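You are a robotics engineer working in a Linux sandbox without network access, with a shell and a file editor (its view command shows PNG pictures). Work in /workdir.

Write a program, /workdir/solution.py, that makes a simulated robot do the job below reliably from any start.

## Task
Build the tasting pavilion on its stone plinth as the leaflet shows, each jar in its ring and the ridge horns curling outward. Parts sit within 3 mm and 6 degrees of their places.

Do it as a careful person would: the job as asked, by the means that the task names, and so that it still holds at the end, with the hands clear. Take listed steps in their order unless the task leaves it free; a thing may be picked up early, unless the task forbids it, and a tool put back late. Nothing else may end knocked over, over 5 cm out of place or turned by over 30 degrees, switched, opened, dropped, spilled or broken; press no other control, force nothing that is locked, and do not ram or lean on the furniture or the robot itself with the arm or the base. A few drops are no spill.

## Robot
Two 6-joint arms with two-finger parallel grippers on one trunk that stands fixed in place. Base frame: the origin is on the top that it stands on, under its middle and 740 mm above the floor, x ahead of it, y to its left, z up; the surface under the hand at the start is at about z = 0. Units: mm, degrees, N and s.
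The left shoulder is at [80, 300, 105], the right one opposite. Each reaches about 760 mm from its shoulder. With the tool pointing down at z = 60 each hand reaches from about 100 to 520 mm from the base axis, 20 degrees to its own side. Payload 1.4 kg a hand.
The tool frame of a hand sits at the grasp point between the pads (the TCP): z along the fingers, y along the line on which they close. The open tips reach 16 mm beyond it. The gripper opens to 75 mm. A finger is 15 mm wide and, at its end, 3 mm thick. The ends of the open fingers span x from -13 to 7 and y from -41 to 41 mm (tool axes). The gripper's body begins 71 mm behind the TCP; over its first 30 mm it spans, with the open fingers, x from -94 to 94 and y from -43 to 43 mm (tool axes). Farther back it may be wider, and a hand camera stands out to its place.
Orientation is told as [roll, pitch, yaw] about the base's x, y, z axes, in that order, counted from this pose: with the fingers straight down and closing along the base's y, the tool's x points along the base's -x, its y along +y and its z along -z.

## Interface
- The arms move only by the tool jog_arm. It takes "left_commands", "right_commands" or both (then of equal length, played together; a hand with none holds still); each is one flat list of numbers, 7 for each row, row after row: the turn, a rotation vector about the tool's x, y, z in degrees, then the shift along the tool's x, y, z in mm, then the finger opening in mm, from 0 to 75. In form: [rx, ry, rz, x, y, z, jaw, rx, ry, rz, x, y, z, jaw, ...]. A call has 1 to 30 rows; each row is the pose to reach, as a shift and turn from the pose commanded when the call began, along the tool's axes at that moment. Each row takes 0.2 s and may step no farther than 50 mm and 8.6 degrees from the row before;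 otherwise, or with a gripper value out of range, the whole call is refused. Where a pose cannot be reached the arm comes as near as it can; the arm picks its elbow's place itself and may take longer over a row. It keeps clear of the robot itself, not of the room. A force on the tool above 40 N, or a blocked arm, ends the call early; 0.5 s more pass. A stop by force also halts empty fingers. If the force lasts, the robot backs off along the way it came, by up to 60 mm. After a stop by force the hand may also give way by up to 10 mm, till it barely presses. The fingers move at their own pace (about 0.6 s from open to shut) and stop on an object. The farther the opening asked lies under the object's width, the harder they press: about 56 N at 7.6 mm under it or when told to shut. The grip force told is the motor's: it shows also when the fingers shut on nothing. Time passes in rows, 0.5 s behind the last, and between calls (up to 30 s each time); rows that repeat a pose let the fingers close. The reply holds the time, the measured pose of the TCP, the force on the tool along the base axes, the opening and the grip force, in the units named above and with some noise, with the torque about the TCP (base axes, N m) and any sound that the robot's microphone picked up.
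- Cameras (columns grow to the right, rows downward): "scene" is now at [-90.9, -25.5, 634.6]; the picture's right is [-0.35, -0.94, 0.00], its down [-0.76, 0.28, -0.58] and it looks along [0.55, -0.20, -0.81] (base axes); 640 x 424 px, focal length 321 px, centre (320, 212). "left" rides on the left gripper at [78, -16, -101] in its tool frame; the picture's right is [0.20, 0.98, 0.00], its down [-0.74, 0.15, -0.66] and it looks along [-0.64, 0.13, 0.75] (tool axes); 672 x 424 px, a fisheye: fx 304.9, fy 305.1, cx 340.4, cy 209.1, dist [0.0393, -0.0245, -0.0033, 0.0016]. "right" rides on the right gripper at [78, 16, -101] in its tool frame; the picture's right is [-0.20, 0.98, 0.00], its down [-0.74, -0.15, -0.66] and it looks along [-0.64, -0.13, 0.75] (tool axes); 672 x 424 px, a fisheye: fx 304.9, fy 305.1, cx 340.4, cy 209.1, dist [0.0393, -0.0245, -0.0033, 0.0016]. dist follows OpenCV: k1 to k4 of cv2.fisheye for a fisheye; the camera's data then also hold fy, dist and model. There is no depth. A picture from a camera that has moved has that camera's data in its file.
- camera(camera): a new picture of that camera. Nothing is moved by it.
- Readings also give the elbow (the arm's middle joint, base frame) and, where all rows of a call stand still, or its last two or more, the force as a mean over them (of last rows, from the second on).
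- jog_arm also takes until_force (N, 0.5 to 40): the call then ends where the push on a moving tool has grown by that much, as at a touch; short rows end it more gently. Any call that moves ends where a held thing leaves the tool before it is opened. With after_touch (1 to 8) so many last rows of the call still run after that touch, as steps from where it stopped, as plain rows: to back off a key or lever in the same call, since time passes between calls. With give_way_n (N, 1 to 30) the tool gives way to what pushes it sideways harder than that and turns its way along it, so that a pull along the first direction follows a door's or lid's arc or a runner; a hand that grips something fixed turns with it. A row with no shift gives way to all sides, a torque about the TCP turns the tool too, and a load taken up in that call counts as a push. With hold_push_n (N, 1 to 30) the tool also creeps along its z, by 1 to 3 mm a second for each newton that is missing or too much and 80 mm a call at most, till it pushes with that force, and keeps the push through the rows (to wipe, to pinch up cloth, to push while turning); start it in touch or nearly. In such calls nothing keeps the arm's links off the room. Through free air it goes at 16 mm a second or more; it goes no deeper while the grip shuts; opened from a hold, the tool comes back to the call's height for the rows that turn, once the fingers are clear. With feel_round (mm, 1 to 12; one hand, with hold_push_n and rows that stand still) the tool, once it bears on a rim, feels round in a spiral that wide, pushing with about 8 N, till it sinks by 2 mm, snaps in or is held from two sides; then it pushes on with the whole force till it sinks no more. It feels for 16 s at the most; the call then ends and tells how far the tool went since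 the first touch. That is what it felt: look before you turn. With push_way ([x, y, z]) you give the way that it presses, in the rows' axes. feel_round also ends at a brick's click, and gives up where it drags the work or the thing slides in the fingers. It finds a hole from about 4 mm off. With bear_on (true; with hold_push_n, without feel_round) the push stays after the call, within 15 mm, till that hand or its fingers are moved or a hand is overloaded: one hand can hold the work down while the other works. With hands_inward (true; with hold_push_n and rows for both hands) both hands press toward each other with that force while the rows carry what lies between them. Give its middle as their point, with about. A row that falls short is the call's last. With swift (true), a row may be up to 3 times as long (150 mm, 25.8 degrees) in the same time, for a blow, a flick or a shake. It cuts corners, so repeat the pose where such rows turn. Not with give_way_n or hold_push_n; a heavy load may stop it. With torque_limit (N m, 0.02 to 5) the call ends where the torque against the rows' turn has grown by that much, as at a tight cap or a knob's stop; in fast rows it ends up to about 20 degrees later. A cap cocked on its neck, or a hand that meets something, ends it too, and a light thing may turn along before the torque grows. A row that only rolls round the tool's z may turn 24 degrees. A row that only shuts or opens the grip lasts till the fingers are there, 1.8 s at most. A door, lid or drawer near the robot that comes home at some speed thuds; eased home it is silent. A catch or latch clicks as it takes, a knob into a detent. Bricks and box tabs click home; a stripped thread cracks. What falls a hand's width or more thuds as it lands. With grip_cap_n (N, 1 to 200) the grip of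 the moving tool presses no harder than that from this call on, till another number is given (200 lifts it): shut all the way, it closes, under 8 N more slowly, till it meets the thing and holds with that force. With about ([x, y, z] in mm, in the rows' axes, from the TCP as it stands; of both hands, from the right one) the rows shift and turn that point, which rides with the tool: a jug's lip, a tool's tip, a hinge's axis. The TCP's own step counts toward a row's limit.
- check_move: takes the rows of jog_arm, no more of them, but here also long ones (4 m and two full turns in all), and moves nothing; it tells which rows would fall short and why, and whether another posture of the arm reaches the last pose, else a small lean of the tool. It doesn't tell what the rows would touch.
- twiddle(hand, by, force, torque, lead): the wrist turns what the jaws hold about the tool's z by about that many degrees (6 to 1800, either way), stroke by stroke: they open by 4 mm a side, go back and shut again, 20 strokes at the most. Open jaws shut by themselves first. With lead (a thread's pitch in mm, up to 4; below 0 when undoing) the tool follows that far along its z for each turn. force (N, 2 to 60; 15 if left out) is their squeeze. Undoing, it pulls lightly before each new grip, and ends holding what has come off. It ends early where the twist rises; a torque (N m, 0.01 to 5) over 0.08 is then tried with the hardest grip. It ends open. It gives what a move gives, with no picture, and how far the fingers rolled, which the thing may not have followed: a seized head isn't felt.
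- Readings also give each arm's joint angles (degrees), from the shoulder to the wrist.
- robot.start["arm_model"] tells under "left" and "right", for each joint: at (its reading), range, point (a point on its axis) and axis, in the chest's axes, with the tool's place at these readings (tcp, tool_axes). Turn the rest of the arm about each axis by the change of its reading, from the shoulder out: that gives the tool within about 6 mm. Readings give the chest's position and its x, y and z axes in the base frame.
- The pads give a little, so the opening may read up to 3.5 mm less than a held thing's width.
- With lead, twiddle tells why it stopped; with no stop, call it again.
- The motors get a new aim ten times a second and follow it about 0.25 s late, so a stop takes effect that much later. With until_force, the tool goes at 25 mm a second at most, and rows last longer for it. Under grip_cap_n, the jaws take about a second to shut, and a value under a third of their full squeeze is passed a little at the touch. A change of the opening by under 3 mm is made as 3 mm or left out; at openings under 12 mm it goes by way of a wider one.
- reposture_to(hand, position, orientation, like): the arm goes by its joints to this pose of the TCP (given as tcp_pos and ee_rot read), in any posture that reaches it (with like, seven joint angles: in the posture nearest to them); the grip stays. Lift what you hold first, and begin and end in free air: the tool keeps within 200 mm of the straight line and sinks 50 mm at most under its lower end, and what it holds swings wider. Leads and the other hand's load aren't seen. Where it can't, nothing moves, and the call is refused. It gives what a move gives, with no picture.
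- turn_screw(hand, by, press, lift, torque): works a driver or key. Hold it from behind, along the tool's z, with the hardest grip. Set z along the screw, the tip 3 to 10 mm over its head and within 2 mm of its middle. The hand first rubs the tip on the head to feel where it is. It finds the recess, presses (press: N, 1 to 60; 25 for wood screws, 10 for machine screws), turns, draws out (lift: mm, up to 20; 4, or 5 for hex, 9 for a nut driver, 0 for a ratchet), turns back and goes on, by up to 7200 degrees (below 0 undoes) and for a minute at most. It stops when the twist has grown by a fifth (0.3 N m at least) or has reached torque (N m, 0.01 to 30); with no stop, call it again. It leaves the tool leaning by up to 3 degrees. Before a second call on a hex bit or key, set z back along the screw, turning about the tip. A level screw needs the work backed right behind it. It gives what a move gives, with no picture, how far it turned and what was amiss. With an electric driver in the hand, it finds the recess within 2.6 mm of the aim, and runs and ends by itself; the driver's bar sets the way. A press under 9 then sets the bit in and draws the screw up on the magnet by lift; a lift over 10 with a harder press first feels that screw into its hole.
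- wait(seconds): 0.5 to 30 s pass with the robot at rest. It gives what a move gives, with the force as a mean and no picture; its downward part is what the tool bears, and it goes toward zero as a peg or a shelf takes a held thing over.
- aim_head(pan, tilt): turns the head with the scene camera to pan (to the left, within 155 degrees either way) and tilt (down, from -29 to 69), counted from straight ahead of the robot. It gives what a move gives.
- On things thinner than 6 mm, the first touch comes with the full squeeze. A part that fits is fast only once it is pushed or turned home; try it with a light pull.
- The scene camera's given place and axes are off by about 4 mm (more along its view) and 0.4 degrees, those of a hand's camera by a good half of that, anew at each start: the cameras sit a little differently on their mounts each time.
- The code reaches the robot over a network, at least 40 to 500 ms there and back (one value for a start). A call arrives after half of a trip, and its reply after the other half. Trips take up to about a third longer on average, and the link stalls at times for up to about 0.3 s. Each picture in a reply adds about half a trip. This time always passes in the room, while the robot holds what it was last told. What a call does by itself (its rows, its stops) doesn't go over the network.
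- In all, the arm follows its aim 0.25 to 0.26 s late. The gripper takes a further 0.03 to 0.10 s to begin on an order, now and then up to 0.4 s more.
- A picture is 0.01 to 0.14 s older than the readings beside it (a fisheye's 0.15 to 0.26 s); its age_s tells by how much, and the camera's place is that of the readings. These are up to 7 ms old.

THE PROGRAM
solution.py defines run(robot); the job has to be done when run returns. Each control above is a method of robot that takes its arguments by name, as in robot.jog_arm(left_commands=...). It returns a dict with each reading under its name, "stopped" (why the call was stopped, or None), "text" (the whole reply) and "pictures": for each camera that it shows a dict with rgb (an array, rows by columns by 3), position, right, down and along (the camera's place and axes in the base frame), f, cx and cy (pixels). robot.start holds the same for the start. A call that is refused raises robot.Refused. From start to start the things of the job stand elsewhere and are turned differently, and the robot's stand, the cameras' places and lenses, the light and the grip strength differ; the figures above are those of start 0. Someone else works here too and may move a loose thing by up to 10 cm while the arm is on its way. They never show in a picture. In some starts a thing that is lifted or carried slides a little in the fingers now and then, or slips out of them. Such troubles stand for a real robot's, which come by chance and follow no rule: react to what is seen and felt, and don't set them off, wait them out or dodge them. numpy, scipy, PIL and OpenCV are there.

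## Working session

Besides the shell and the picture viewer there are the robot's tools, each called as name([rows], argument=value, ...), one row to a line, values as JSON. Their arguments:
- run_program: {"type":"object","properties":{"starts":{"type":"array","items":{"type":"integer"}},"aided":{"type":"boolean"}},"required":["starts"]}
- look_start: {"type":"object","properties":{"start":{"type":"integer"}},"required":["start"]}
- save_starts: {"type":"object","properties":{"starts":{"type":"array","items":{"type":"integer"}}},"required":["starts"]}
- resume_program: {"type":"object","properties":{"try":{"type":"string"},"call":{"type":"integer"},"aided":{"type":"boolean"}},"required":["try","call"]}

Start 0 reads:
clock: 0.0
left_tcp_pos: [397.6, 296.4, 111.6]
left_ee_rot: [-0.3, 1.1, 0.1]
left_ft_force: [0.2, 0.3, 0.7]
left_ft_torque: [-0.04, -0.04, 0.01]
left_grip_width: 75.1
left_grasp_force: 0.0
left_joint angles: [0.4, 25.6, 0.0, 76.3, 79.2, 89.7, 0.5]
left_elbow: [194.0, 299.0, 343.1]
right_tcp_pos: [398.8, -296.4, 118.4]
right_ee_rot: [0.3, 1.6, -0.3]
right_ft_force: [-0.2, -0.6, -0.6]
right_ft_torque: [-0.02, -0.04, 0.0]
right_grip_width: 75.1
right_grasp_force: 0.1
right_joint angles: [0.4, 26.5, 0.0, 73.6, 81.5, 89.7, 0.7]
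right_elbow: [198.1, -299.0, 341.0]
chest position: [0.0, -0.1, 105.0]
chest axes: [[1.0, 0.0, 0.0], [0.0, 1.0, 0.0], [0.0, 0.0, 1.0]]
head pan, tilt: [-20.3, 54.2]
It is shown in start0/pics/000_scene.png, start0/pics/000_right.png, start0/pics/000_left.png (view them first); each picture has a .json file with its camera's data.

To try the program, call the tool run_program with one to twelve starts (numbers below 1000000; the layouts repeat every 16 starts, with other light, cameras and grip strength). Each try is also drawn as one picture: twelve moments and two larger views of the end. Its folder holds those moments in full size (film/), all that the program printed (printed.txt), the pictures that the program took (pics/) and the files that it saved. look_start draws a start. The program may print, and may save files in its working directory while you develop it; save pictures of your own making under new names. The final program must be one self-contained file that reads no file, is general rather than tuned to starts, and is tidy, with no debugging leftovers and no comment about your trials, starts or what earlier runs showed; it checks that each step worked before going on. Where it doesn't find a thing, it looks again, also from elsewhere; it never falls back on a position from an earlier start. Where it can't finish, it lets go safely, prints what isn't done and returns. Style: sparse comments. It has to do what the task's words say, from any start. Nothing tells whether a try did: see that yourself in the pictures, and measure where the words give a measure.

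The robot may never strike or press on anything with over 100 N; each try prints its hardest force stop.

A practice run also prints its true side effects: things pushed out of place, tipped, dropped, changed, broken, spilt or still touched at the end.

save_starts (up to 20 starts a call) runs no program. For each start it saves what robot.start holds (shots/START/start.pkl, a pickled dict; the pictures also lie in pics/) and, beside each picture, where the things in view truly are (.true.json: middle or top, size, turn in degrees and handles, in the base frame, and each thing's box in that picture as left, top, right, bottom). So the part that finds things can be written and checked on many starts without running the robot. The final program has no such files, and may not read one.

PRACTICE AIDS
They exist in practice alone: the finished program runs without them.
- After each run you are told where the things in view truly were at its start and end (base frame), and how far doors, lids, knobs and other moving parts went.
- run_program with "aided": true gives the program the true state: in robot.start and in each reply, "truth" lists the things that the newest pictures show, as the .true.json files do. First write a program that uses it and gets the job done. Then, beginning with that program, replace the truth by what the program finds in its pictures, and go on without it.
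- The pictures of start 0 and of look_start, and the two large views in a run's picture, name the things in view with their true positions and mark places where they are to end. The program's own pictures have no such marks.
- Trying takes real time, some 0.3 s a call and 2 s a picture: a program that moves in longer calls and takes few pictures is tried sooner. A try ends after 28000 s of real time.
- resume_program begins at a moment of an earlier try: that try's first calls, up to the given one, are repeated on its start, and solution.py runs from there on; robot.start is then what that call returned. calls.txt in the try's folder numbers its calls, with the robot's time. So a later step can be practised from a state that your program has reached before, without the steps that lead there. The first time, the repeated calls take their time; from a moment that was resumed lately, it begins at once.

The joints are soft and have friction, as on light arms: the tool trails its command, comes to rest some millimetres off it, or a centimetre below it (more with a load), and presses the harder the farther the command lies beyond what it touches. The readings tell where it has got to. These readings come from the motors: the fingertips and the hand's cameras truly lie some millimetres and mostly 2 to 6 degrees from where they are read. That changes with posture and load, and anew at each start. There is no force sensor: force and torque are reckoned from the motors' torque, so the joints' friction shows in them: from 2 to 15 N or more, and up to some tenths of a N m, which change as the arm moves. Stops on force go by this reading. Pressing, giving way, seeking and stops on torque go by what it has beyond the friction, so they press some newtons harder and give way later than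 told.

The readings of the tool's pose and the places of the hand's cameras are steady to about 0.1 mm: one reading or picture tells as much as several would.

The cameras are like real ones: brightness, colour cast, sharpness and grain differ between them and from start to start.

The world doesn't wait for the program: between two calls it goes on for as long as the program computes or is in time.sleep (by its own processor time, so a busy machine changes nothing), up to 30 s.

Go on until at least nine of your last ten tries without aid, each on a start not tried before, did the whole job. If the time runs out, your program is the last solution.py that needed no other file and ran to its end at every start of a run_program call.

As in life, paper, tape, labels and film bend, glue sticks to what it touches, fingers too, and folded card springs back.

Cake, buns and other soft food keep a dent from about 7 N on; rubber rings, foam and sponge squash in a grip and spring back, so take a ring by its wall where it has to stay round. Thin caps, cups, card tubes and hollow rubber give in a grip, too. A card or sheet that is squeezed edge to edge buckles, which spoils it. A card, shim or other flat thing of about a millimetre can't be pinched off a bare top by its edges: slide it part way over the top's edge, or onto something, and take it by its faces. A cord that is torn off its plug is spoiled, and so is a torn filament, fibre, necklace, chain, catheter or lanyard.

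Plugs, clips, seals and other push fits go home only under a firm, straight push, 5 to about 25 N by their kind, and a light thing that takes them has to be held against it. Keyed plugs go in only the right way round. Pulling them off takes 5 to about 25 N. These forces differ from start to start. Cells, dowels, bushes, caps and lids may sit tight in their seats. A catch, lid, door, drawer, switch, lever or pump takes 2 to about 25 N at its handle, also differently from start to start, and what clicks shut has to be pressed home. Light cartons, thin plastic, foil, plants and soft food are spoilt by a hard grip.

```bash
cd /workdir; ls -laR . | head -60; cat start0/pics/*.json; nproc; free -g
```

```text
.:
total 16
drwxr-xr-x  4 agent agent 4096 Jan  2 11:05 .
drwxr-xr-x 22 root  root  4096 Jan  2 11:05 ..
drwxr-xr-x  2 agent agent 4096 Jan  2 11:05 pics
drwxr-xr-x  3 agent agent 4096 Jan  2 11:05 start0

./pics:
total 8
drwxr-xr-x 2 agent agent 4096 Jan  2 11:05 .
drwxr-xr-x 4 agent agent 4096 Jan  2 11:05 ..

./start0:
total 12
drwxr-xr-x 3 agent agent 4096 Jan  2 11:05 .
drwxr-xr-x 4 agent agent 4096 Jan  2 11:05 ..
drwxr-xr-x 2 agent agent 4096 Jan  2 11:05 pics

./start0/pics:
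total 1240
drwxr-xr-x 2 agent agent   4096 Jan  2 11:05 .
drwxr-xr-x 3 agent agent   4096 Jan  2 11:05 ..
-rw-r--r-- 1 agent agent    271 Jan  1  1970 000_left.json
-rw-r--r-- 1 agent agent 393884 Jan  1  1970 000_left.png
-rw-r--r-- 1 agent agent    273 Jan  1  1970 000_right.json
-rw-r--r-- 1 agent agent 415528 Jan  1  1970 000_right.png
-rw-r--r-- 1 agent agent    194 Jan  1  1970 000_scene.json
-rw-r--r-- 1 agent agent 430966 Jan  1  1970 000_scene.png
{"position": [322.6, 279.6, 213.4], "right": [-0.2046, 0.9788, -0.0023], "down": [0.7499, 0.1583, 0.6424], "along": [0.6292, 0.1298, -0.7664], "f": 304.9, "cx": 340.4, "cy": 209.1, "fy": 305.1, "dist": [0.0393, -0.0245, -0.0033, 0.0016], "model": "fisheye", "age_s": 0.2}{"position": [323.5, -280.8, 221.8], "right": [0.2079, 0.9782, -0.0012], "down": [0.7546, -0.1595, 0.6365], "along": [0.6224, -0.1331, -0.7713], "f": 304.9, "cx": 340.4, "cy": 209.1, "fy": 305.1, "dist": [0.0393, -0.0245, -0.0033, 0.0016], "model": "fisheye", "age_s": 0.2}{"position": [-90.9, -25.5, 634.6], "right": [-0.3467, -0.938, 0.0], "down": [-0.761, 0.2813, -0.5846], "along": [0.5483, -0.2027, -0.8114], "f": 321.3, "cx": 320.0, "cy": 212.0, "age_s": 0.016}2
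               total        used        free      shared  buff/cache   available
Mem:               3           0           3           0           0           3
Swap:              0           0           0
```

View /workdir/start0/pics/000_scene.png

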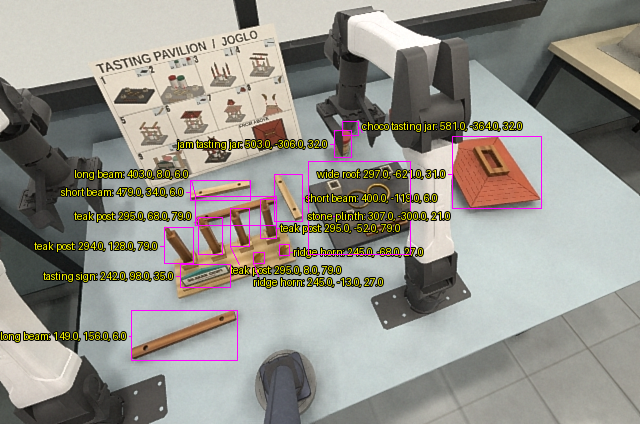

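View /workdir/start0/pics/000_right.png

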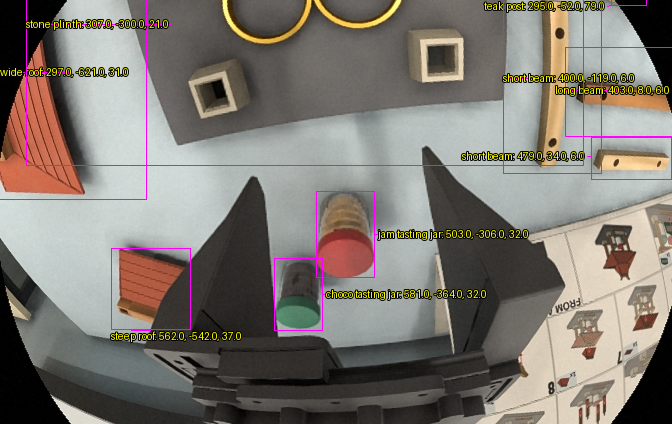

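View /workdir/start0/pics/000_left.png

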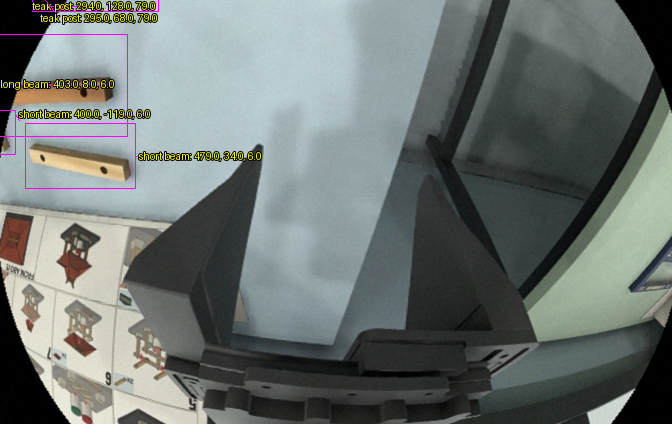

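save_starts(starts=[0,1,2,3,4,5,6,7,8,9,10,11,12,13,14,15])

```text
shots/0: start.pkl, pics/000_scene.true.json, pics/000_right.true.json, pics/000_left.true.json
shots/1: start.pkl, pics/000_scene.true.json, pics/000_right.true.json, pics/000_left.true.json
shots/2: start.pkl, pics/000_scene.true.json, pics/000_right.true.json, pics/000_left.true.json
shots/3: start.pkl, pics/000_scene.true.json, pics/000_right.true.json, pics/000_left.true.json
shots/4: start.pkl, pics/000_scene.true.json, pics/000_right.true.json, pics/000_left.true.json
shots/5: start.pkl, pics/000_scene.true.json, pics/000_right.true.json, pics/000_left.true.json
shots/6: start.pkl, pics/000_scene.true.json, pics/000_right.true.json, pics/000_left.true.json
shots/7: start.pkl, pics/000_scene.true.json, pics/000_right.true.json, pics/000_left.true.json
shots/8: start.pkl, pics/000_scene.true.json, pics/000_right.true.json, pics/000_left.true.json
shots/9: start.pkl, pics/000_scene.true.json, pics/000_right.true.json, pics/000_left.true.json
shots/10: start.pkl, pics/000_scene.true.json, pics/000_right.true.json, pics/000_left.true.json
shots/11: start.pkl, pics/000_scene.true.json, pics/000_right.true.json, pics/000_left.true.json
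shots/12: start.pkl, pics/000_scene.true.json, pics/000_right.true.json, pics/000_left.true.json
shots/13: start.pkl, pics/000_scene.true.json, pics/000_right.true.json, pics/000_left.true.json
shots/14: start.pkl, pics/000_scene.true.json, pics/000_right.true.json, pics/000_left.true.json
shots/15: start.pkl, pics/000_scene.true.json, pics/000_right.true.json, pics/000_left.true.json
```

```bash
cd /workdir; ls shots/0/pics; cat shots/0/pics/000_scene.true.json; echo; cat shots/0/pics/000_right.true.json; python3 -c "
import pickle
s=pickle.load(open('shots/0/start.pkl','rb'))
for k,v in s.items():
    if k=='pictures':
        for c,p in v.items(): print(c,{a:(b if a!='rgb' else b.shape) for a,b in p.items()})
    else: print(k,':',v)
"; python3 -c "import cv2,scipy,numpy,sys;print(cv2.__version__,scipy.__version__,numpy.__version__,sys.version)"; pip list 2>/dev/null; which gcc cc g++
```

```text
000_left.json
000_left.png
000_left.true.json
000_right.json
000_right.png
000_right.true.json
000_scene.json
000_scene.png
000_scene.true.json
{"time_s": 0.0, "things": [{"name": "teak post", "centre": [294.0, 128.0, 79.0], "size": [16.0, 16.0, 138.0], "yaw": -90.0, "tilt": 0, "foot_top_z": [10.0, 149.0], "box": [164, 227, 193, 263]}, {"name": "teak post", "centre": [295.0, 68.0, 79.0], "size": [16.0, 16.0, 138.0], "yaw": -90.0, "tilt": 0, "foot_top_z": [10.0, 149.0], "box": [198, 217, 222, 254]}, {"name": "teak post", "centre": [295.0, 8.0, 79.0], "size": [16.0, 16.0, 138.0], "yaw": -90.0, "tilt": 0, "foot_top_z": [10.0, 149.0], "box": [230, 208, 249, 246]}, {"name": "teak post", "centre": [295.0, -52.0, 79.0], "size": [16.0, 16.0, 138.0], "yaw": -90.0, "tilt": 0, "foot_top_z": [10.0, 149.0], "box": [260, 199, 276, 238]}, {"name": "jam tasting jar", "centre": [503.0, -306.0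, 32.0], "size": [44.0, 44.0, 63.0], "yaw": 1.0, "tilt": 0, "foot_top_z": [0.0, 63.0], "box": [334, 130, 351, 157]}, {"name": "choco tasting jar", "centre": [581.0, -364.0, 32.0], "size": [44.0, 44.0, 63.0], "yaw": -53.0, "tilt": 0, "foot_top_z": [0.0, 63.0], "box": [342, 121, 358, 135]}, {"name": "long beam", "centre": [403.0, 8.0, 6.0], "size": [190.0, 18.0, 12.0], "yaw": -90.0, "tilt": 0, "foot_top_z": [0.0, 12.0], "box": [195, 196, 276, 225]}, {"name": "long beam", "centre": [149.0, 156.0, 6.0], "size": [190.0, 18.0, 12.0], "yaw": 92.0, "tilt": 0, "foot_top_z": [0.0, 12.0], "box": [131, 310, 237, 360]}, {"name": "short beam", "centre": [479.0, 34.0, 6.0], "size": [146.0, 18.0, 12.0], "yaw": 86.0, "tilt": 0, "foot_top_z": [0.0, 12.0], "box": [190, 180, 250, 200]}, {"name": "short beam", "centre": [400.0, -119.0, 6.0], "size": [146.0, 18.0, 12.0], "yaw": 5.0, "tilt": 0, "foot_top_z": [0.0, 12.0], "box": [274, 174, 302, 221]}, {"name": "wide roof", "centre": [297.0, -621.0, 31.0], "size": [224.0, 176.0, 61.0], "yaw": 168.0, "tilt": 0, "foot_top_z": [0.0, 61.0], "box": [452, 136, 541, 208]}, {"name": "steep roof", "centre": [562.0, -542.0, 37.0], "size": [104.0, 62.0, 74.0], "yaw": 64.0, "tilt": 0, "foot_top_z": [0.0, 74.0]}, {"name": "ridge horn", "centre": [245.0, -13.0, 27.0], "size": [23.0, 8.0, 33.0], "yaw": -90.0, "tilt": 0, "foot_top_z": [10.0, 43.0], "box": [253, 252, 264, 263]}, {"name": "ridge horn", "centre": [245.0, -68.0, 27.0], "size": [23.0, 8.0, 33.0], "yaw": -90.0, "tilt": 0, "foot_top_z": [10.0, 43.0], "box": [279, 244, 289, 255]}, {"name": "tasting sign", "centre": [242.0, 98.0, 35.0], "size": [90.0, 5.0, 50.0], "yaw": -90.0, "tilt": 0, "foot_top_z": [10.0, 60.0], "box": [180, 264, 230, 287]}, {"name": "stone plinth", "centre": [307.0, -300.0, 21.0], "size":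 [250.0, 195.0, 42.0], "yaw": -90.0, "tilt": 0, "foot_top_z": [0.0, 42.0], "box": [308, 161, 410, 254]}]}
{"time_s": 0.0, "things": [{"name": "teak post", "centre": [294.0, 128.0, 79.0], "size": [16.0, 16.0, 138.0], "yaw": -90.0, "tilt": 0, "foot_top_z": [10.0, 149.0]}, {"name": "teak post", "centre": [295.0, 68.0, 79.0], "size": [16.0, 16.0, 138.0], "yaw": -90.0, "tilt": 0, "foot_top_z": [10.0, 149.0]}, {"name": "teak post", "centre": [295.0, 8.0, 79.0], "size": [16.0, 16.0, 138.0], "yaw": -90.0, "tilt": 0, "foot_top_z": [10.0, 149.0]}, {"name": "teak post", "centre": [295.0, -52.0, 79.0], "size": [16.0, 16.0, 138.0], "yaw": -90.0, "tilt": 0, "foot_top_z": [10.0, 149.0], "box": [611, -39, 646, 5]}, {"name": "jam tasting jar", "centre": [503.0, -306.0, 32.0], "size": [44.0, 44.0, 63.0], "yaw": 1.0, "tilt": 0, "foot_top_z": [0.0, 63.0], "box": [316, 191, 374, 277]}, {"name": "choco tasting jar", "centre": [581.0, -364.0, 32.0], "size": [44.0, 44.0, 63.0], "yaw": -53.0, "tilt": 0, "foot_top_z": [0.0, 63.0], "box": [274, 258, 322, 330]}, {"name": "long beam", "centre": [403.0, 8.0, 6.0], "size": [190.0, 18.0, 12.0], "yaw": -90.0, "tilt": 0, "foot_top_z": [0.0, 12.0], "box": [565, 47, 684, 136]}, {"name": "long beam", "centre": [149.0, 156.0, 6.0], "size": [190.0, 18.0, 12.0], "yaw": 92.0, "tilt": 0, "foot_top_z": [0.0, 12.0]}, {"name": "short beam", "centre": [479.0, 34.0, 6.0], "size": [146.0, 18.0, 12.0], "yaw": 86.0, "tilt": 0, "foot_top_z": [0.0, 12.0], "box": [591, 137, 671, 179]}, {"name": "short beam", "centre": [400.0, -119.0, 6.0], "size": [146.0, 18.0, 12.0], "yaw": 5.0, "tilt": 0, "foot_top_z": [0.0, 12.0], "box": [503, -18, 601, 173]}, {"name": "wide roof", "centre": [297.0, -621.0, 31.0], "size": [224.0, 176.0, 61.0], "yaw": 168.0, "tilt": 0, "foot_top_z": [0.0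, 61.0], "box": [-8, -59, 146, 199]}, {"name": "steep roof", "centre": [562.0, -542.0, 37.0], "size": [104.0, 62.0, 74.0], "yaw": 64.0, "tilt": 0, "foot_top_z": [0.0, 74.0], "box": [111, 248, 190, 329]}, {"name": "ridge horn", "centre": [245.0, -13.0, 27.0], "size": [23.0, 8.0, 33.0], "yaw": -90.0, "tilt": 0, "foot_top_z": [10.0, 43.0]}, {"name": "ridge horn", "centre": [245.0, -68.0, 27.0], "size": [23.0, 8.0, 33.0], "yaw": -90.0, "tilt": 0, "foot_top_z": [10.0, 43.0]}, {"name": "tasting sign", "centre": [242.0, 98.0, 35.0], "size": [90.0, 5.0, 50.0], "yaw": -90.0, "tilt": 0, "foot_top_z": [10.0, 60.0]}, {"name": "stone plinth", "centre": [307.0, -300.0, 21.0], "size": [250.0, 195.0, 42.0], "yaw": -90.0, "tilt": 0, "foot_top_z": [0.0, 42.0], "box": [26, -116, 583, 165]}]}stopped : None
text : clock: 0.0
left_tcp_pos: [397.6, 296.4, 111.6]
left_ee_rot: [-0.3, 1.1, 0.1]
left_ft_force: [0.2, 0.3, 0.7]
left_ft_torque: [-0.04, -0.04, 0.01]
left_grip_width: 75.1
left_grasp_force: 0.0
left_joint angles: [0.4, 25.6, 0.0, 76.3, 79.2, 89.7, 0.5]
left_elbow: [194.0, 299.0, 343.1]
right_tcp_pos: [398.8, -296.4, 118.4]
right_ee_rot: [0.3, 1.6, -0.3]
right_ft_force: [-0.2, -0.6, -0.6]
right_ft_torque: [-0.02, -0.04, 0.0]
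right_grip_width: 75.1
right_grasp_force: 0.1
right_joint angles: [0.4, 26.5, 0.0, 73.6, 81.5, 89.7, 0.7]
right_elbow: [198.1, -299.0, 341.0]
chest position: [0.0, -0.1, 105.0]
chest axes: [[1.0, 0.0, 0.0], [0.0, 1.0, 0.0], [0.0, 0.0, 1.0]]
head pan, tilt: [-20.3, 54.2]
clock : 0.0
left_tcp_pos : [397.6, 296.4, 111.6]
left_ee_rot : [-0.3, 1.1, 0.1]
left_ft_force : [0.2, 0.3, 0.7]
left_ft_torque : [-0.04, -0.04, 0.01]
left_grip_width : 75.1
left_grasp_force : 0.0
left_joint angles : [0.4, 25.6, 0.0, 76.3, 79.2, 89.7, 0.5]
left_elbow : [194.0, 299.0, 343.1]
right_tcp_pos : [398.8, -296.4, 118.4]
right_ee_rot : [0.3, 1.6, -0.3]
right_ft_force : [-0.2, -0.6, -0.6]
right_ft_torque : [-0.02, -0.04, 0.0]
right_grip_width : 75.1
right_grasp_force : 0.1
right_joint angles : [0.4, 26.5, 0.0, 73.6, 81.5, 89.7, 0.7]
right_elbow : [198.1, -299.0, 341.0]
chest position : [0.0, -0.1, 105.0]
chest axes : [[1.0, 0.0, 0.0], [0.0, 1.0, 0.0], [0.0, 0.0, 1.0]]
head pan, tilt : [-20.3, 54.2]
scene {'position': array([-90.9, -25.5, 634.6]), 'right': array([-0.3467, -0.938 ,  0.    ]), 'down': array([-0.761 ,  0.2813, -0.5846]), 'along': array([ 0.5483, -0.2027, -0.8114]), 'f': 321.3, 'cx': 320.0, 'cy': 212.0, 'age_s': 0.016, 'rgb': (424, 640, 3)}
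right {'position': array([ 323.5, -280.8,  221.8]), 'right': array([ 0.2079,  0.9782, -0.0012]), 'down': array([ 0.7546, -0.1595,  0.6365]), 'along': array([ 0.6224, -0.1331, -0.7713]), 'f': 304.9, 'cx': 340.4, 'cy': 209.1, 'fy': 305.1, 'dist': array([ 0.0393, -0.0245, -0.0033,  0.0016]), 'model': 'fisheye', 'age_s': 0.2, 'rgb': (424, 672, 3)}
left {'position': array([322.6, 279.6, 213.4]), 'right': array([-0.2046,  0.9788, -0.0023]), 'down': array([0.7499, 0.1583, 0.6424]), 'along': array([ 0.6292,  0.1298, -0.7664]), 'f': 304.9, 'cx': 340.4, 'cy': 209.1, 'fy': 305.1, 'dist': array([ 0.0393, -0.0245, -0.0033,  0.0016]), 'model': 'fisheye', 'age_s': 0.2, 'rgb': (424, 672, 3)}
arm_model : {'left': {'at': [0.4, 25.64, 0.0, 76.3, 79.18, 89.66, 0.48], 'range': [[-148.0, 173.0], [-88.0, 118.0], [0.0, 0.0], [2.0, 175.0], [-88.0, 88.0], [2.0, 178.0], [-118.0, 118.0]], 'point': [[60.0, 300.0, -40.9], [80.0, 299.8, 0.0], [80.0, 299.8, 0.0], [194.2, 299.0, 238.0], [446.3, 297.2, 246.1], [484.4, 297.0, 171.3], [444.2, 297.1, 136.8]], 'axis': [[0.0, 0.0, -1.0], [0.0071, 1.0, 0.0], [0.0, 0.0, 0.0], [0.0071, 1.0, 0.0], [0.0071, 1.0, 0.0], [0.9998, -0.0071, -0.0195], [0.0195, 0.0058, 0.9998]], 'slides': [False, False, False, False, False, False, False], 'tcp': [397.7, 296.3, 6.7], 'tool_axes': [[-0.9998, -0.0014, 0.0195], [-0.0015, 1.0, -0.0058], [-0.0195, -0.0058, -0.9998]]}, 'right': {'at': [0.37, 26.53, 0.0, 73.57, 81.52, 89.73, 0.66], 'range': [[-148.0, 173.0], [-88.0, 118.0], [0.0, 0.0], [2.0, 175.0], [-88.0, 88.0], [2.0, 178.0], [-118.0, 118.0]], 'point': [[60.0, -300.0, -40.9], [80.0, -299.8, 0.0], [80.0, -299.8, 0.0], [197.9, -299.1, 236.2], [449.6, -297.5, 252.4], [487.0, -297.3, 177.3], [446.6, -297.3, 143.1]], 'axis': [[0.0, 0.0, 1.0], [-0.0064, 1.0, 0.0], [0.0, 0.0, 0.0], [-0.0064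, 1.0, 0.0], [-0.0064, 1.0, 0.0], [-0.9996, -0.0064, 0.0281], [-0.0281, 0.0045, -0.9996]], 'slides': [False, False, False, False, False, False, False], 'tcp': [398.9, -296.5, 13.4], 'tool_axes': [[-0.9996, 0.005, 0.0281], [0.0052, 1.0, 0.0044], [-0.0281, 0.0045, -0.9996]]}}
4.12.0 1.16.1 2.3.5 3.13.15 (main, Aug  5 2026, 12:25:43) [GCC 15.3.0]which: no gcc in (/usr/local/sbin:/usr/local/bin:/usr/sbin:/usr/bin:/sbin:/bin)
which: no cc in (/usr/local/sbin:/usr/local/bin:/usr/sbin:/usr/bin:/sbin:/bin)
which: no g++ in (/usr/local/sbin:/usr/local/bin:/usr/sbin:/usr/bin:/sbin:/bin)
```

View /workdir/shots/0/pics/000_scene.png

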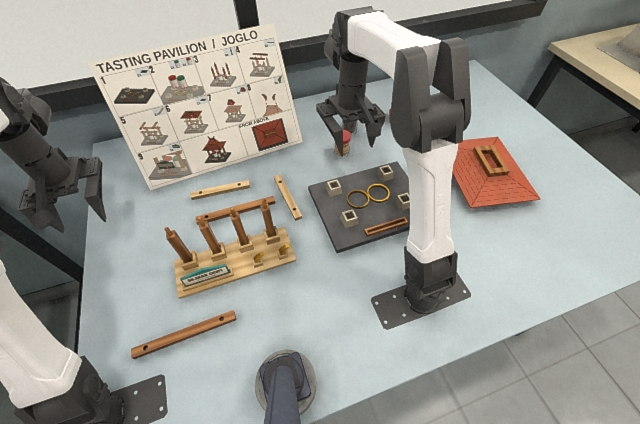

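```bash
cd /workdir; cat > mont.py <<'E'
import sys,cv2,numpy as np
def mont(files,out,cols=2,scale=1.0):
    ims=[cv2.imread(f) if isinstance(f,str) else f for f in files]
    ims=[cv2.resize(i,None,fx=scale,fy=scale,interpolation=cv2.INTER_CUBIC if scale>1 else cv2.INTER_AREA) for i in ims]
    h=max(i.shape[0] for i in ims);w=max(i.shape[1] for i in ims)
    rows=(len(ims)+cols-1)//cols
    M=np.zeros((rows*h,cols*w,3),np.uint8)
    for k,i in enumerate(ims):
        M[k//cols*h:k//cols*h+i.shape[0],k%cols*w:k%cols*w+i.shape[1]]=i
    cv2.imwrite(out,M)
if __name__=='__main__':
    mont(sys.argv[4:],sys.argv[1],int(sys.argv[2]),float(sys.argv[3]))
E
mkdir -p v; python3 mont.py v/a.png 3 1 shots/{1..9}/pics/000_scene.png;  python3 mont.py v/b.png 3 1 shots/{10..15}/pics/000_scene.png
python3 - <<'E'
import json,glob
for s in range(16):
    d={}
    for f in glob.glob(f'shots/{s}/pics/*.true.json'):
        for t in json.load(open(f))['things']:
            d[(t['name'],tuple(t['centre']))]=t
    print(s,' | '.join(f"{k[0].replace('tasting ','').replace('teak ','').replace('ridge ','').replace('stone ','')} {int(k[1][0])},{int(k[1][1])} {int(t['yaw'])}" for k,t in d.items()))
    print('   ',set((k[0],tuple(t['size'])) for k,t in d.items()) if s in(1,2,3) else '')
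E
```

```text
0 post 294,128 -90 | post 295,68 -90 | post 295,8 -90 | post 295,-52 -90 | jam jar 503,-306 1 | choco jar 581,-364 -53 | long beam 403,8 -90 | long beam 149,156 92 | short beam 479,34 86 | short beam 400,-119 5 | wide roof 297,-621 168 | steep roof 562,-542 64 | horn 245,-13 -90 | horn 245,-68 -90 | sign 242,98 -90 | plinth 307,-300 -90
    
1 post 183,133 -67 | post 207,78 -67 | post 230,22 -67 | post 253,-33 -67 | jam jar 456,-680 -173 | choco jar 662,-479 -90 | long beam 383,-9 75 | long beam 511,-271 -68 | short beam 510,73 -68 | short beam 416,211 -118 | wide roof 193,-551 -78 | steep roof 444,-501 -116 | horn 192,-16 -67 | horn 213,-66 -67 | sign 146,85 -67 | plinth 307,-250 -90
    {('steep roof', (104.0, 62.0, 74.0)), ('tasting sign', (90.0, 5.0, 50.0)), ('jam tasting jar', (44.0, 44.0, 63.0)), ('short beam', (146.0, 18.0, 12.0)), ('ridge horn', (23.0, 8.0, 33.0)), ('choco tasting jar', (44.0, 44.0, 63.0)), ('teak post', (16.0, 16.0, 138.0)), ('long beam', (190.0, 18.0, 12.0)), ('stone plinth', (250.0, 195.0, 42.0)), ('wide roof', (224.0, 176.0, 61.0))}
2 post 271,175 -89 | post 272,115 -89 | post 273,55 -89 | post 274,-5 -89 | jam jar 570,-485 -7 | choco jar 471,-301 -52 | long beam 346,78 -73 | long beam 416,82 -89 | short beam 161,-87 -82 | short beam 358,282 142 | wide roof 389,-554 178 | steep roof 620,-349 -52 | horn 223,34 -89 | horn 224,-21 -89 | sign 219,144 -89 | plinth 307,-200 -90
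    {('steep roof', (104.0, 62.0, 74.0)), ('tasting sign', (90.0, 5.0, 50.0)), ('jam tasting jar', (44.0, 44.0, 63.0)), ('short beam', (146.0, 18.0, 12.0)), ('ridge horn', (23.0, 8.0, 33.0)), ('choco tasting jar', (44.0, 44.0, 63.0)), ('teak post', (16.0, 16.0, 138.0)), ('long beam', (190.0, 18.0, 12.0)), ('stone plinth', (250.0, 195.0, 42.0)), ('wide roof', (224.0, 176.0, 61.0))}
3 post 178,86 -72 | post 197,29 -72 | post 215,-28 -72 | post 233,-85 -72 | jam jar 413,-427 136 | choco jar 539,-323 -171 | long beam 172,191 -154 | long beam 339,35 -92 | short beam 380,-54 88 | short beam 455,-297 -78 | wide roof 225,-656 137 | steep roof 463,-597 52 | horn 174,-63 -72 | horn 190,-115 -72 | sign 137,41 -72 | plinth 257,-300 -90
    {('steep roof', (104.0, 62.0, 74.0)), ('tasting sign', (90.0, 5.0, 50.0)), ('jam tasting jar', (44.0, 44.0, 63.0)), ('short beam', (146.0, 18.0, 12.0)), ('ridge horn', (23.0, 8.0, 33.0)), ('choco tasting jar', (44.0, 44.0, 63.0)), ('teak post', (16.0, 16.0, 138.0)), ('long beam', (190.0, 18.0, 12.0)), ('stone plinth', (250.0, 195.0, 42.0)), ('wide roof', (224.0, 176.0, 61.0))}
4 post 265,108 -92 | post 263,48 -92 | post 261,-12 -92 | post 260,-72 -92 | jam jar 539,-675 -168 | choco jar 547,-493 117 | long beam 391,15 72 | long beam 221,251 -163 | short beam 455,35 -89 | short beam 511,88 -90 | wide roof 324,-594 -61 | steep roof 501,-251 -159 | horn 211,-31 -92 | horn 209,-86 -92 | sign 211,80 -92 | plinth 307,-250 -90
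    
5 post 240,190 -110 | post 220,134 -110 | post 200,77 -110 | post 180,20 -110 | jam jar 543,-458 -144 | choco jar 613,-318 -164 | long beam 360,98 -112 | long beam 470,168 -85 | short beam 452,-34 95 | short beam 539,108 -92 | wide roof 293,-486 -4 | steep roof 493,-316 -118 | horn 146,74 -110 | horn 127,23 -110 | sign 180,179 -110 | plinth 307,-200 -90
    
6 post 187,186 -59 | post 218,135 -59 | post 249,84 -59 | post 280,32 -59 | jam jar 163,-352 142 | choco jar 550,-416 -21 | long beam 359,138 -89 | long beam 410,143 94 | short beam 489,92 -87 | short beam 482,-154 109 | wide roof 389,-573 102 | steep roof 595,-317 93 | horn 216,40 -59 | horn 245,-7 -59 | sign 157,133 -59 | leaflet 617,168 -90
    
7 post 307,142 -89 | post 308,82 -89 | post 309,22 -89 | post 310,-38 -89 | jam jar 550,-585 60 | choco jar 393,-639 21 | long beam 364,-5 -86 | long beam 423,-21 -89 | short beam 473,-45 -101 | short beam 524,9 89 | wide roof 234,-629 0 | steep roof 546,-342 36 | horn 260,0 -89 | horn 261,-55 -89 | sign 254,110 -89 | plinth 307,-300 -90
    
8 post 312,166 -118 | post 284,112 -118 | post 256,59 -118 | post 228,6 -118 | jam jar 526,-448 156 | choco jar 428,-531 -72 | long beam 320,299 19 | long beam 379,89 88 | short beam 443,52 -106 | short beam 507,117 -95 | wide roof 256,-515 76 | steep roof 610,-340 168 | horn 202,65 -118 | horn 177,16 -118 | sign 251,164 -118 | plinth 307,-200 -90
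    
9 post 251,180 -110 | post 231,124 -110 | post 211,67 -110 | post 191,11 -110 | jam jar 433,-509 42 | choco jar 413,-413 22 | long beam 308,122 -91 | long beam 354,50 -94 | short beam 397,127 -89 | short beam 454,3 94 | wide roof 231,-523 -100 | steep roof 469,-256 -141 | horn 157,65 -110 | horn 138,13 -110 | sign 191,170 -110 | plinth 257,-200 -90
    
10 post 290,265 -92 | post 287,205 -92 | post 285,145 -92 | post 283,85 -92 | jam jar 469,-354 39 | choco jar 602,-529 -80 | long beam 350,228 -92 | long beam 408,194 94 | short beam 454,159 -92 | short beam 516,66 105 | wide roof 268,-465 -3 | steep roof 521,-248 -109 | horn 235,126 -92 | horn 233,71 -92 | sign 236,236 -92 | plinth 307,-150 -90
    
11 post 255,172 -91 | post 253,112 -91 | post 252,52 -91 | post 250,-8 -91 | jam jar 318,-431 -128 | choco jar 468,-570 58 | long beam 304,39 -91 | long beam 103,-100 106 | short beam 350,154 -87 | short beam 498,-264 -158 | wide roof 144,-545 -12 | steep roof 445,-381 -118 | horn 201,33 -91 | horn 200,-22 -91 | sign 201,143 -91 | leaflet 485,132 -92
    
12 post 257,164 -103 | post 244,106 -103 | post 231,47 -103 | post 217,-12 -103 | jam jar 400,-442 27 | choco jar 493,-413 -129 | long beam 421,53 -93 | long beam 323,283 157 | short beam 542,63 -90 | short beam 493,130 -90 | wide roof 188,-603 -65 | steep roof 535,-305 56 | horn 177,38 -103 | horn 165,-16 -103 | sign 199,146 -103 | plinth 307,-200 -90
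    
13 post 285,125 -91 | post 285,65 -91 | post 284,5 -91 | post 283,-55 -91 | jam jar 482,-523 82 | choco jar 620,-355 72 | long beam 347,-3 -92 | long beam 145,43 -115 | short beam 434,48 128 | short beam 488,-113 -102 | wide roof 208,-578 1 | steep roof 572,-669 -100 | horn 234,-15 -91 | horn 233,-70 -91 | sign 232,96 -91 | plinth 307,-300 -90
    
14 post 265,213 -94 | post 260,154 -94 | post 256,94 -94 | post 252,34 -94 | jam jar 459,-308 77 | choco jar 480,-466 -17 | long beam 99,117 85 | long beam 394,139 -95 | short beam 462,153 75 | short beam 383,-13 -2 | wide roof 212,-531 -146 | steep roof 566,-212 136 | horn 205,77 -94 | horn 201,22 -94 | sign 210,187 -94 | plinth 257,-200 -90
    
15 post 356,232 -98 | post 347,172 -98 | post 339,113 -98 | post 330,54 -98 | jam jar 498,-353 26 | choco jar 486,-547 5 | long beam 110,59 92 | long beam 507,255 81 | short beam 431,19 -71 | short beam 520,-52 -110 | wide roof 244,-476 -164 | steep roof 517,-209 -179 | horn 286,100 -98 | horn 278,46 -98 | sign 299,210 -98 | plinth 307,-200 -90
    
```

View /workdir/v/a.png

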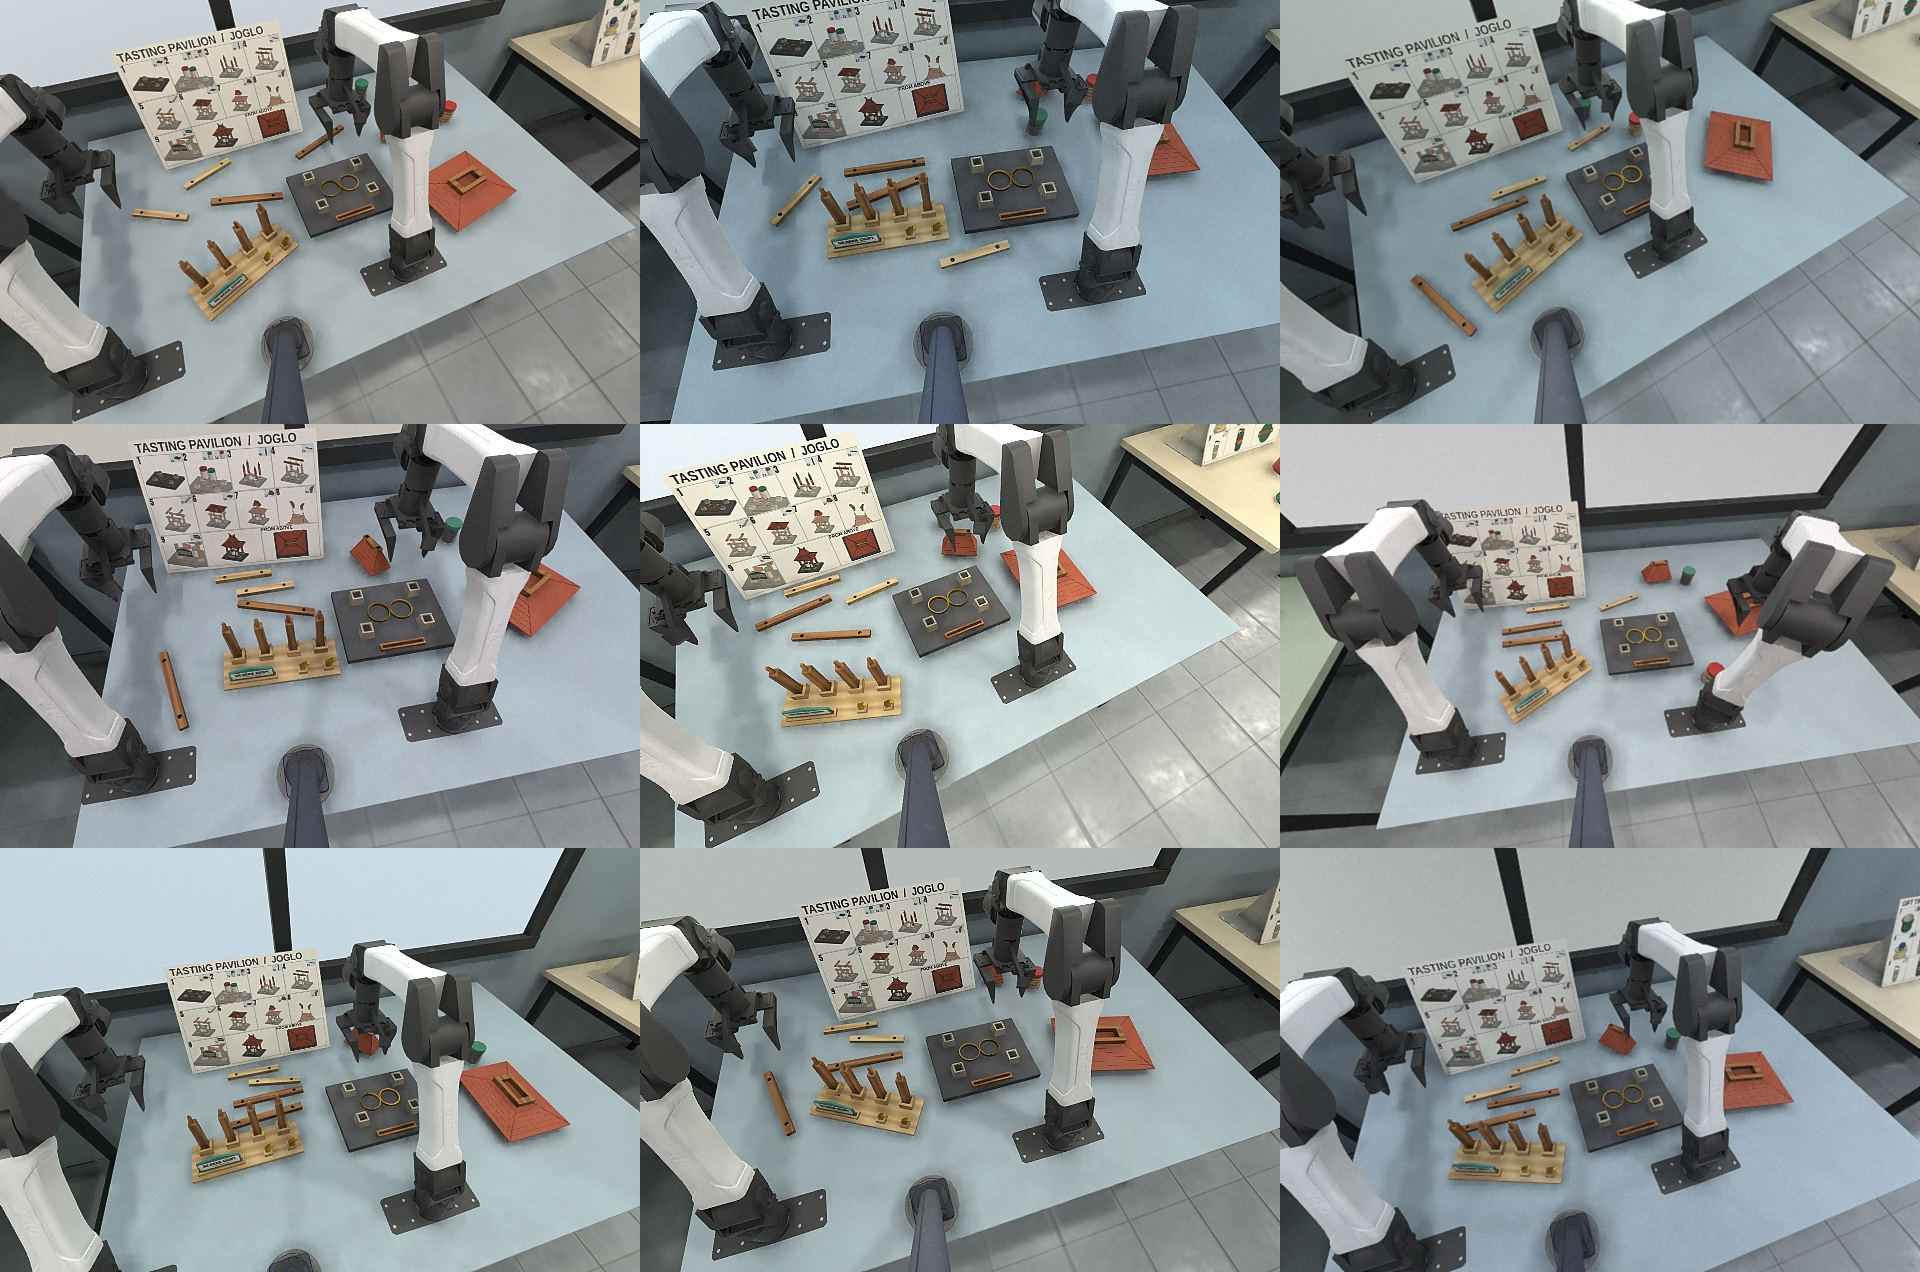

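```bash
cd /workdir; python3 - <<'E'
import cv2
from mont import mont
ims=[]
for s,b in ((2,(100,0,340,150)),(4,(115,0,335,150)),(5,(15,20,265,180)),(0,(85,20,310,195))):
    i=cv2.imread(f'shots/{s}/pics/000_scene.png')[b[1]:b[3],b[0]:b[2]]
    ims.append(i)
mont(ims,'v/a.png',2,4)
E
python3 - <<'E'
import pickle,json,glob
for s in range(16):
    d=pickle.load(open(f'/workdir/shots/{s}/start.pkl','rb'))
    p=d['pictures']
    print(s,d['left_tcp_pos'],d['right_tcp_pos'],d['head pan, tilt'] if 'head pan, tilt' in d else d['text'].split('\n')[-1],p['scene']['position'],p['scene']['f'],p['left']['f'],p['left']['cx'],p['left']['cy'],p['right']['f'],d['chest position'])
    for f in glob.glob(f'/workdir/shots/{s}/pics/*scene.true.json'):
        print('    ',[ (t['name'],t['centre'],t['size'],t['yaw']) for t in json.load(open(f))['things'] if t['name'] in('leaflet',) or 'rack' in t['name']])
E
```

```text
0 [397.6, 296.4, 111.6] [398.8, -296.4, 118.4] [-20.3, 54.2] [-90.9 -25.5 634.6] 321.3 304.9 340.4 209.1 304.9 [0.0, -0.1, 105.0]
     []
1 [398.5, 296.4, 112.1] [398.9, -296.2, 118.4] [-21.7, 57.8] [-95.2 -25.7 630.1] 285.0 304.9 340.4 209.1 304.9 [0.2, -0.1, 104.9]
     []
2 [398.4, 295.8, 102.4] [399.4, -296.3, 116.1] [-9.4, 59.3] [-92.8 -11.2 628.2] 325.5 304.9 340.4 209.1 304.9 [0.1, 0.0, 105.0]
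     []
3 [397.0, 297.0, 112.0] [398.2, -296.5, 118.6] [-27.9, 60.1] [-100.7  -31.4  627.4] 291.0 304.9 340.4 209.1 304.9 [-0.0, -0.1, 105.1]
     []
4 [396.7, 296.5, 125.5] [395.9, -296.3, 126.3] [-10.1, 58.4] [-91.9 -12.2 629.4] 314.4 304.9 340.4 209.1 304.9 [-0.0, 0.0, 104.9]
     []
5 [395.0, 296.4, 111.9] [398.6, -296.1, 118.4] [-25.9, 59.3] [-98.9 -29.8 628.2] 289.9 304.9 340.4 209.1 304.9 [-0.1, 0.0, 105.1]
     []
6 [398.1, 295.7, 128.3] [269.9, -468.1, 125.0] [-7.9, 54.7] [-87.6 -10.1 634. ] 243.3 304.9 340.4 209.1 304.9 [0.1, 0.1, 104.9]
     [('leaflet', [617.0, 168.0, 133.0], [420.0, 193.0, 265.0], -90.0)]
7 [398.5, 297.5, 102.3] [398.8, -295.7, 118.6] [-16.3, 46.3] [-82.2 -22.8 645.2] 291.8 304.9 340.4 209.1 304.9 [0.2, 0.0, 105.1]
     []
8 [398.5, 296.3, 112.1] [398.5, -296.5, 118.5] [-16.5, 55.6] [-90.8 -20.4 632.8] 290.6 304.9 340.4 209.1 304.9 [0.2, -0.2, 104.9]
     []
9 [397.6, 296.4, 111.6] [398.9, -296.4, 118.2] [-17.6, 49.8] [-85.7 -23.6 640.4] 275.9 304.9 340.4 209.1 304.9 [0.1, -0.1, 105.1]
     []
10 [398.6, 296.2, 127.1] [392.6, -296.2, 123.1] [-17.1, 55.1] [-90.5 -21.3 633.4] 304.8 304.9 340.4 209.1 304.9 [-0.1, -0.0, 105.0]
     []
11 [388.6, 220.8, 121.2] [398.3, -296.2, 117.8] [-30.8, 61.1] [-103.3  -33.8  626.2] 317.7 304.9 340.4 209.1 304.9 [0.1, 0.0, 105.1]
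     [('leaflet', [485.0, 132.0, 133.0], [420.0, 193.0, 265.0], -92.0)]
12 [398.8, 296.3, 111.4] [398.7, -296.1, 118.5] [-17.5, 58.5] [-94.2 -20.8 629.3] 332.8 304.9 340.4 209.1 304.9 [0.1, -0.1, 105.1]
     []
13 [398.8, 296.1, 118.2] [395.4, -295.6, 125.0] [-28.3, 55.8] [-96.7 -34.1 632.5] 273.1 304.9 340.4 209.1 304.9 [0.1, 0.0, 105.0]
     []
14 [395.9, 296.3, 112.4] [398.8, -295.9, 118.5] [-21.9, 59.4] [-96.9 -25.4 628.3] 241.0 304.9 340.4 209.1 304.9 [-0.0, -0.1, 105.2]
     []
15 [397.2, 296.9, 112.3] [398.1, -296.0, 118.9] [-18.8, 58.0] [-94.1 -22.4 629.9] 293.4 304.9 340.4 209.1 304.9 [0.2, -0.2, 104.9]
     []
```

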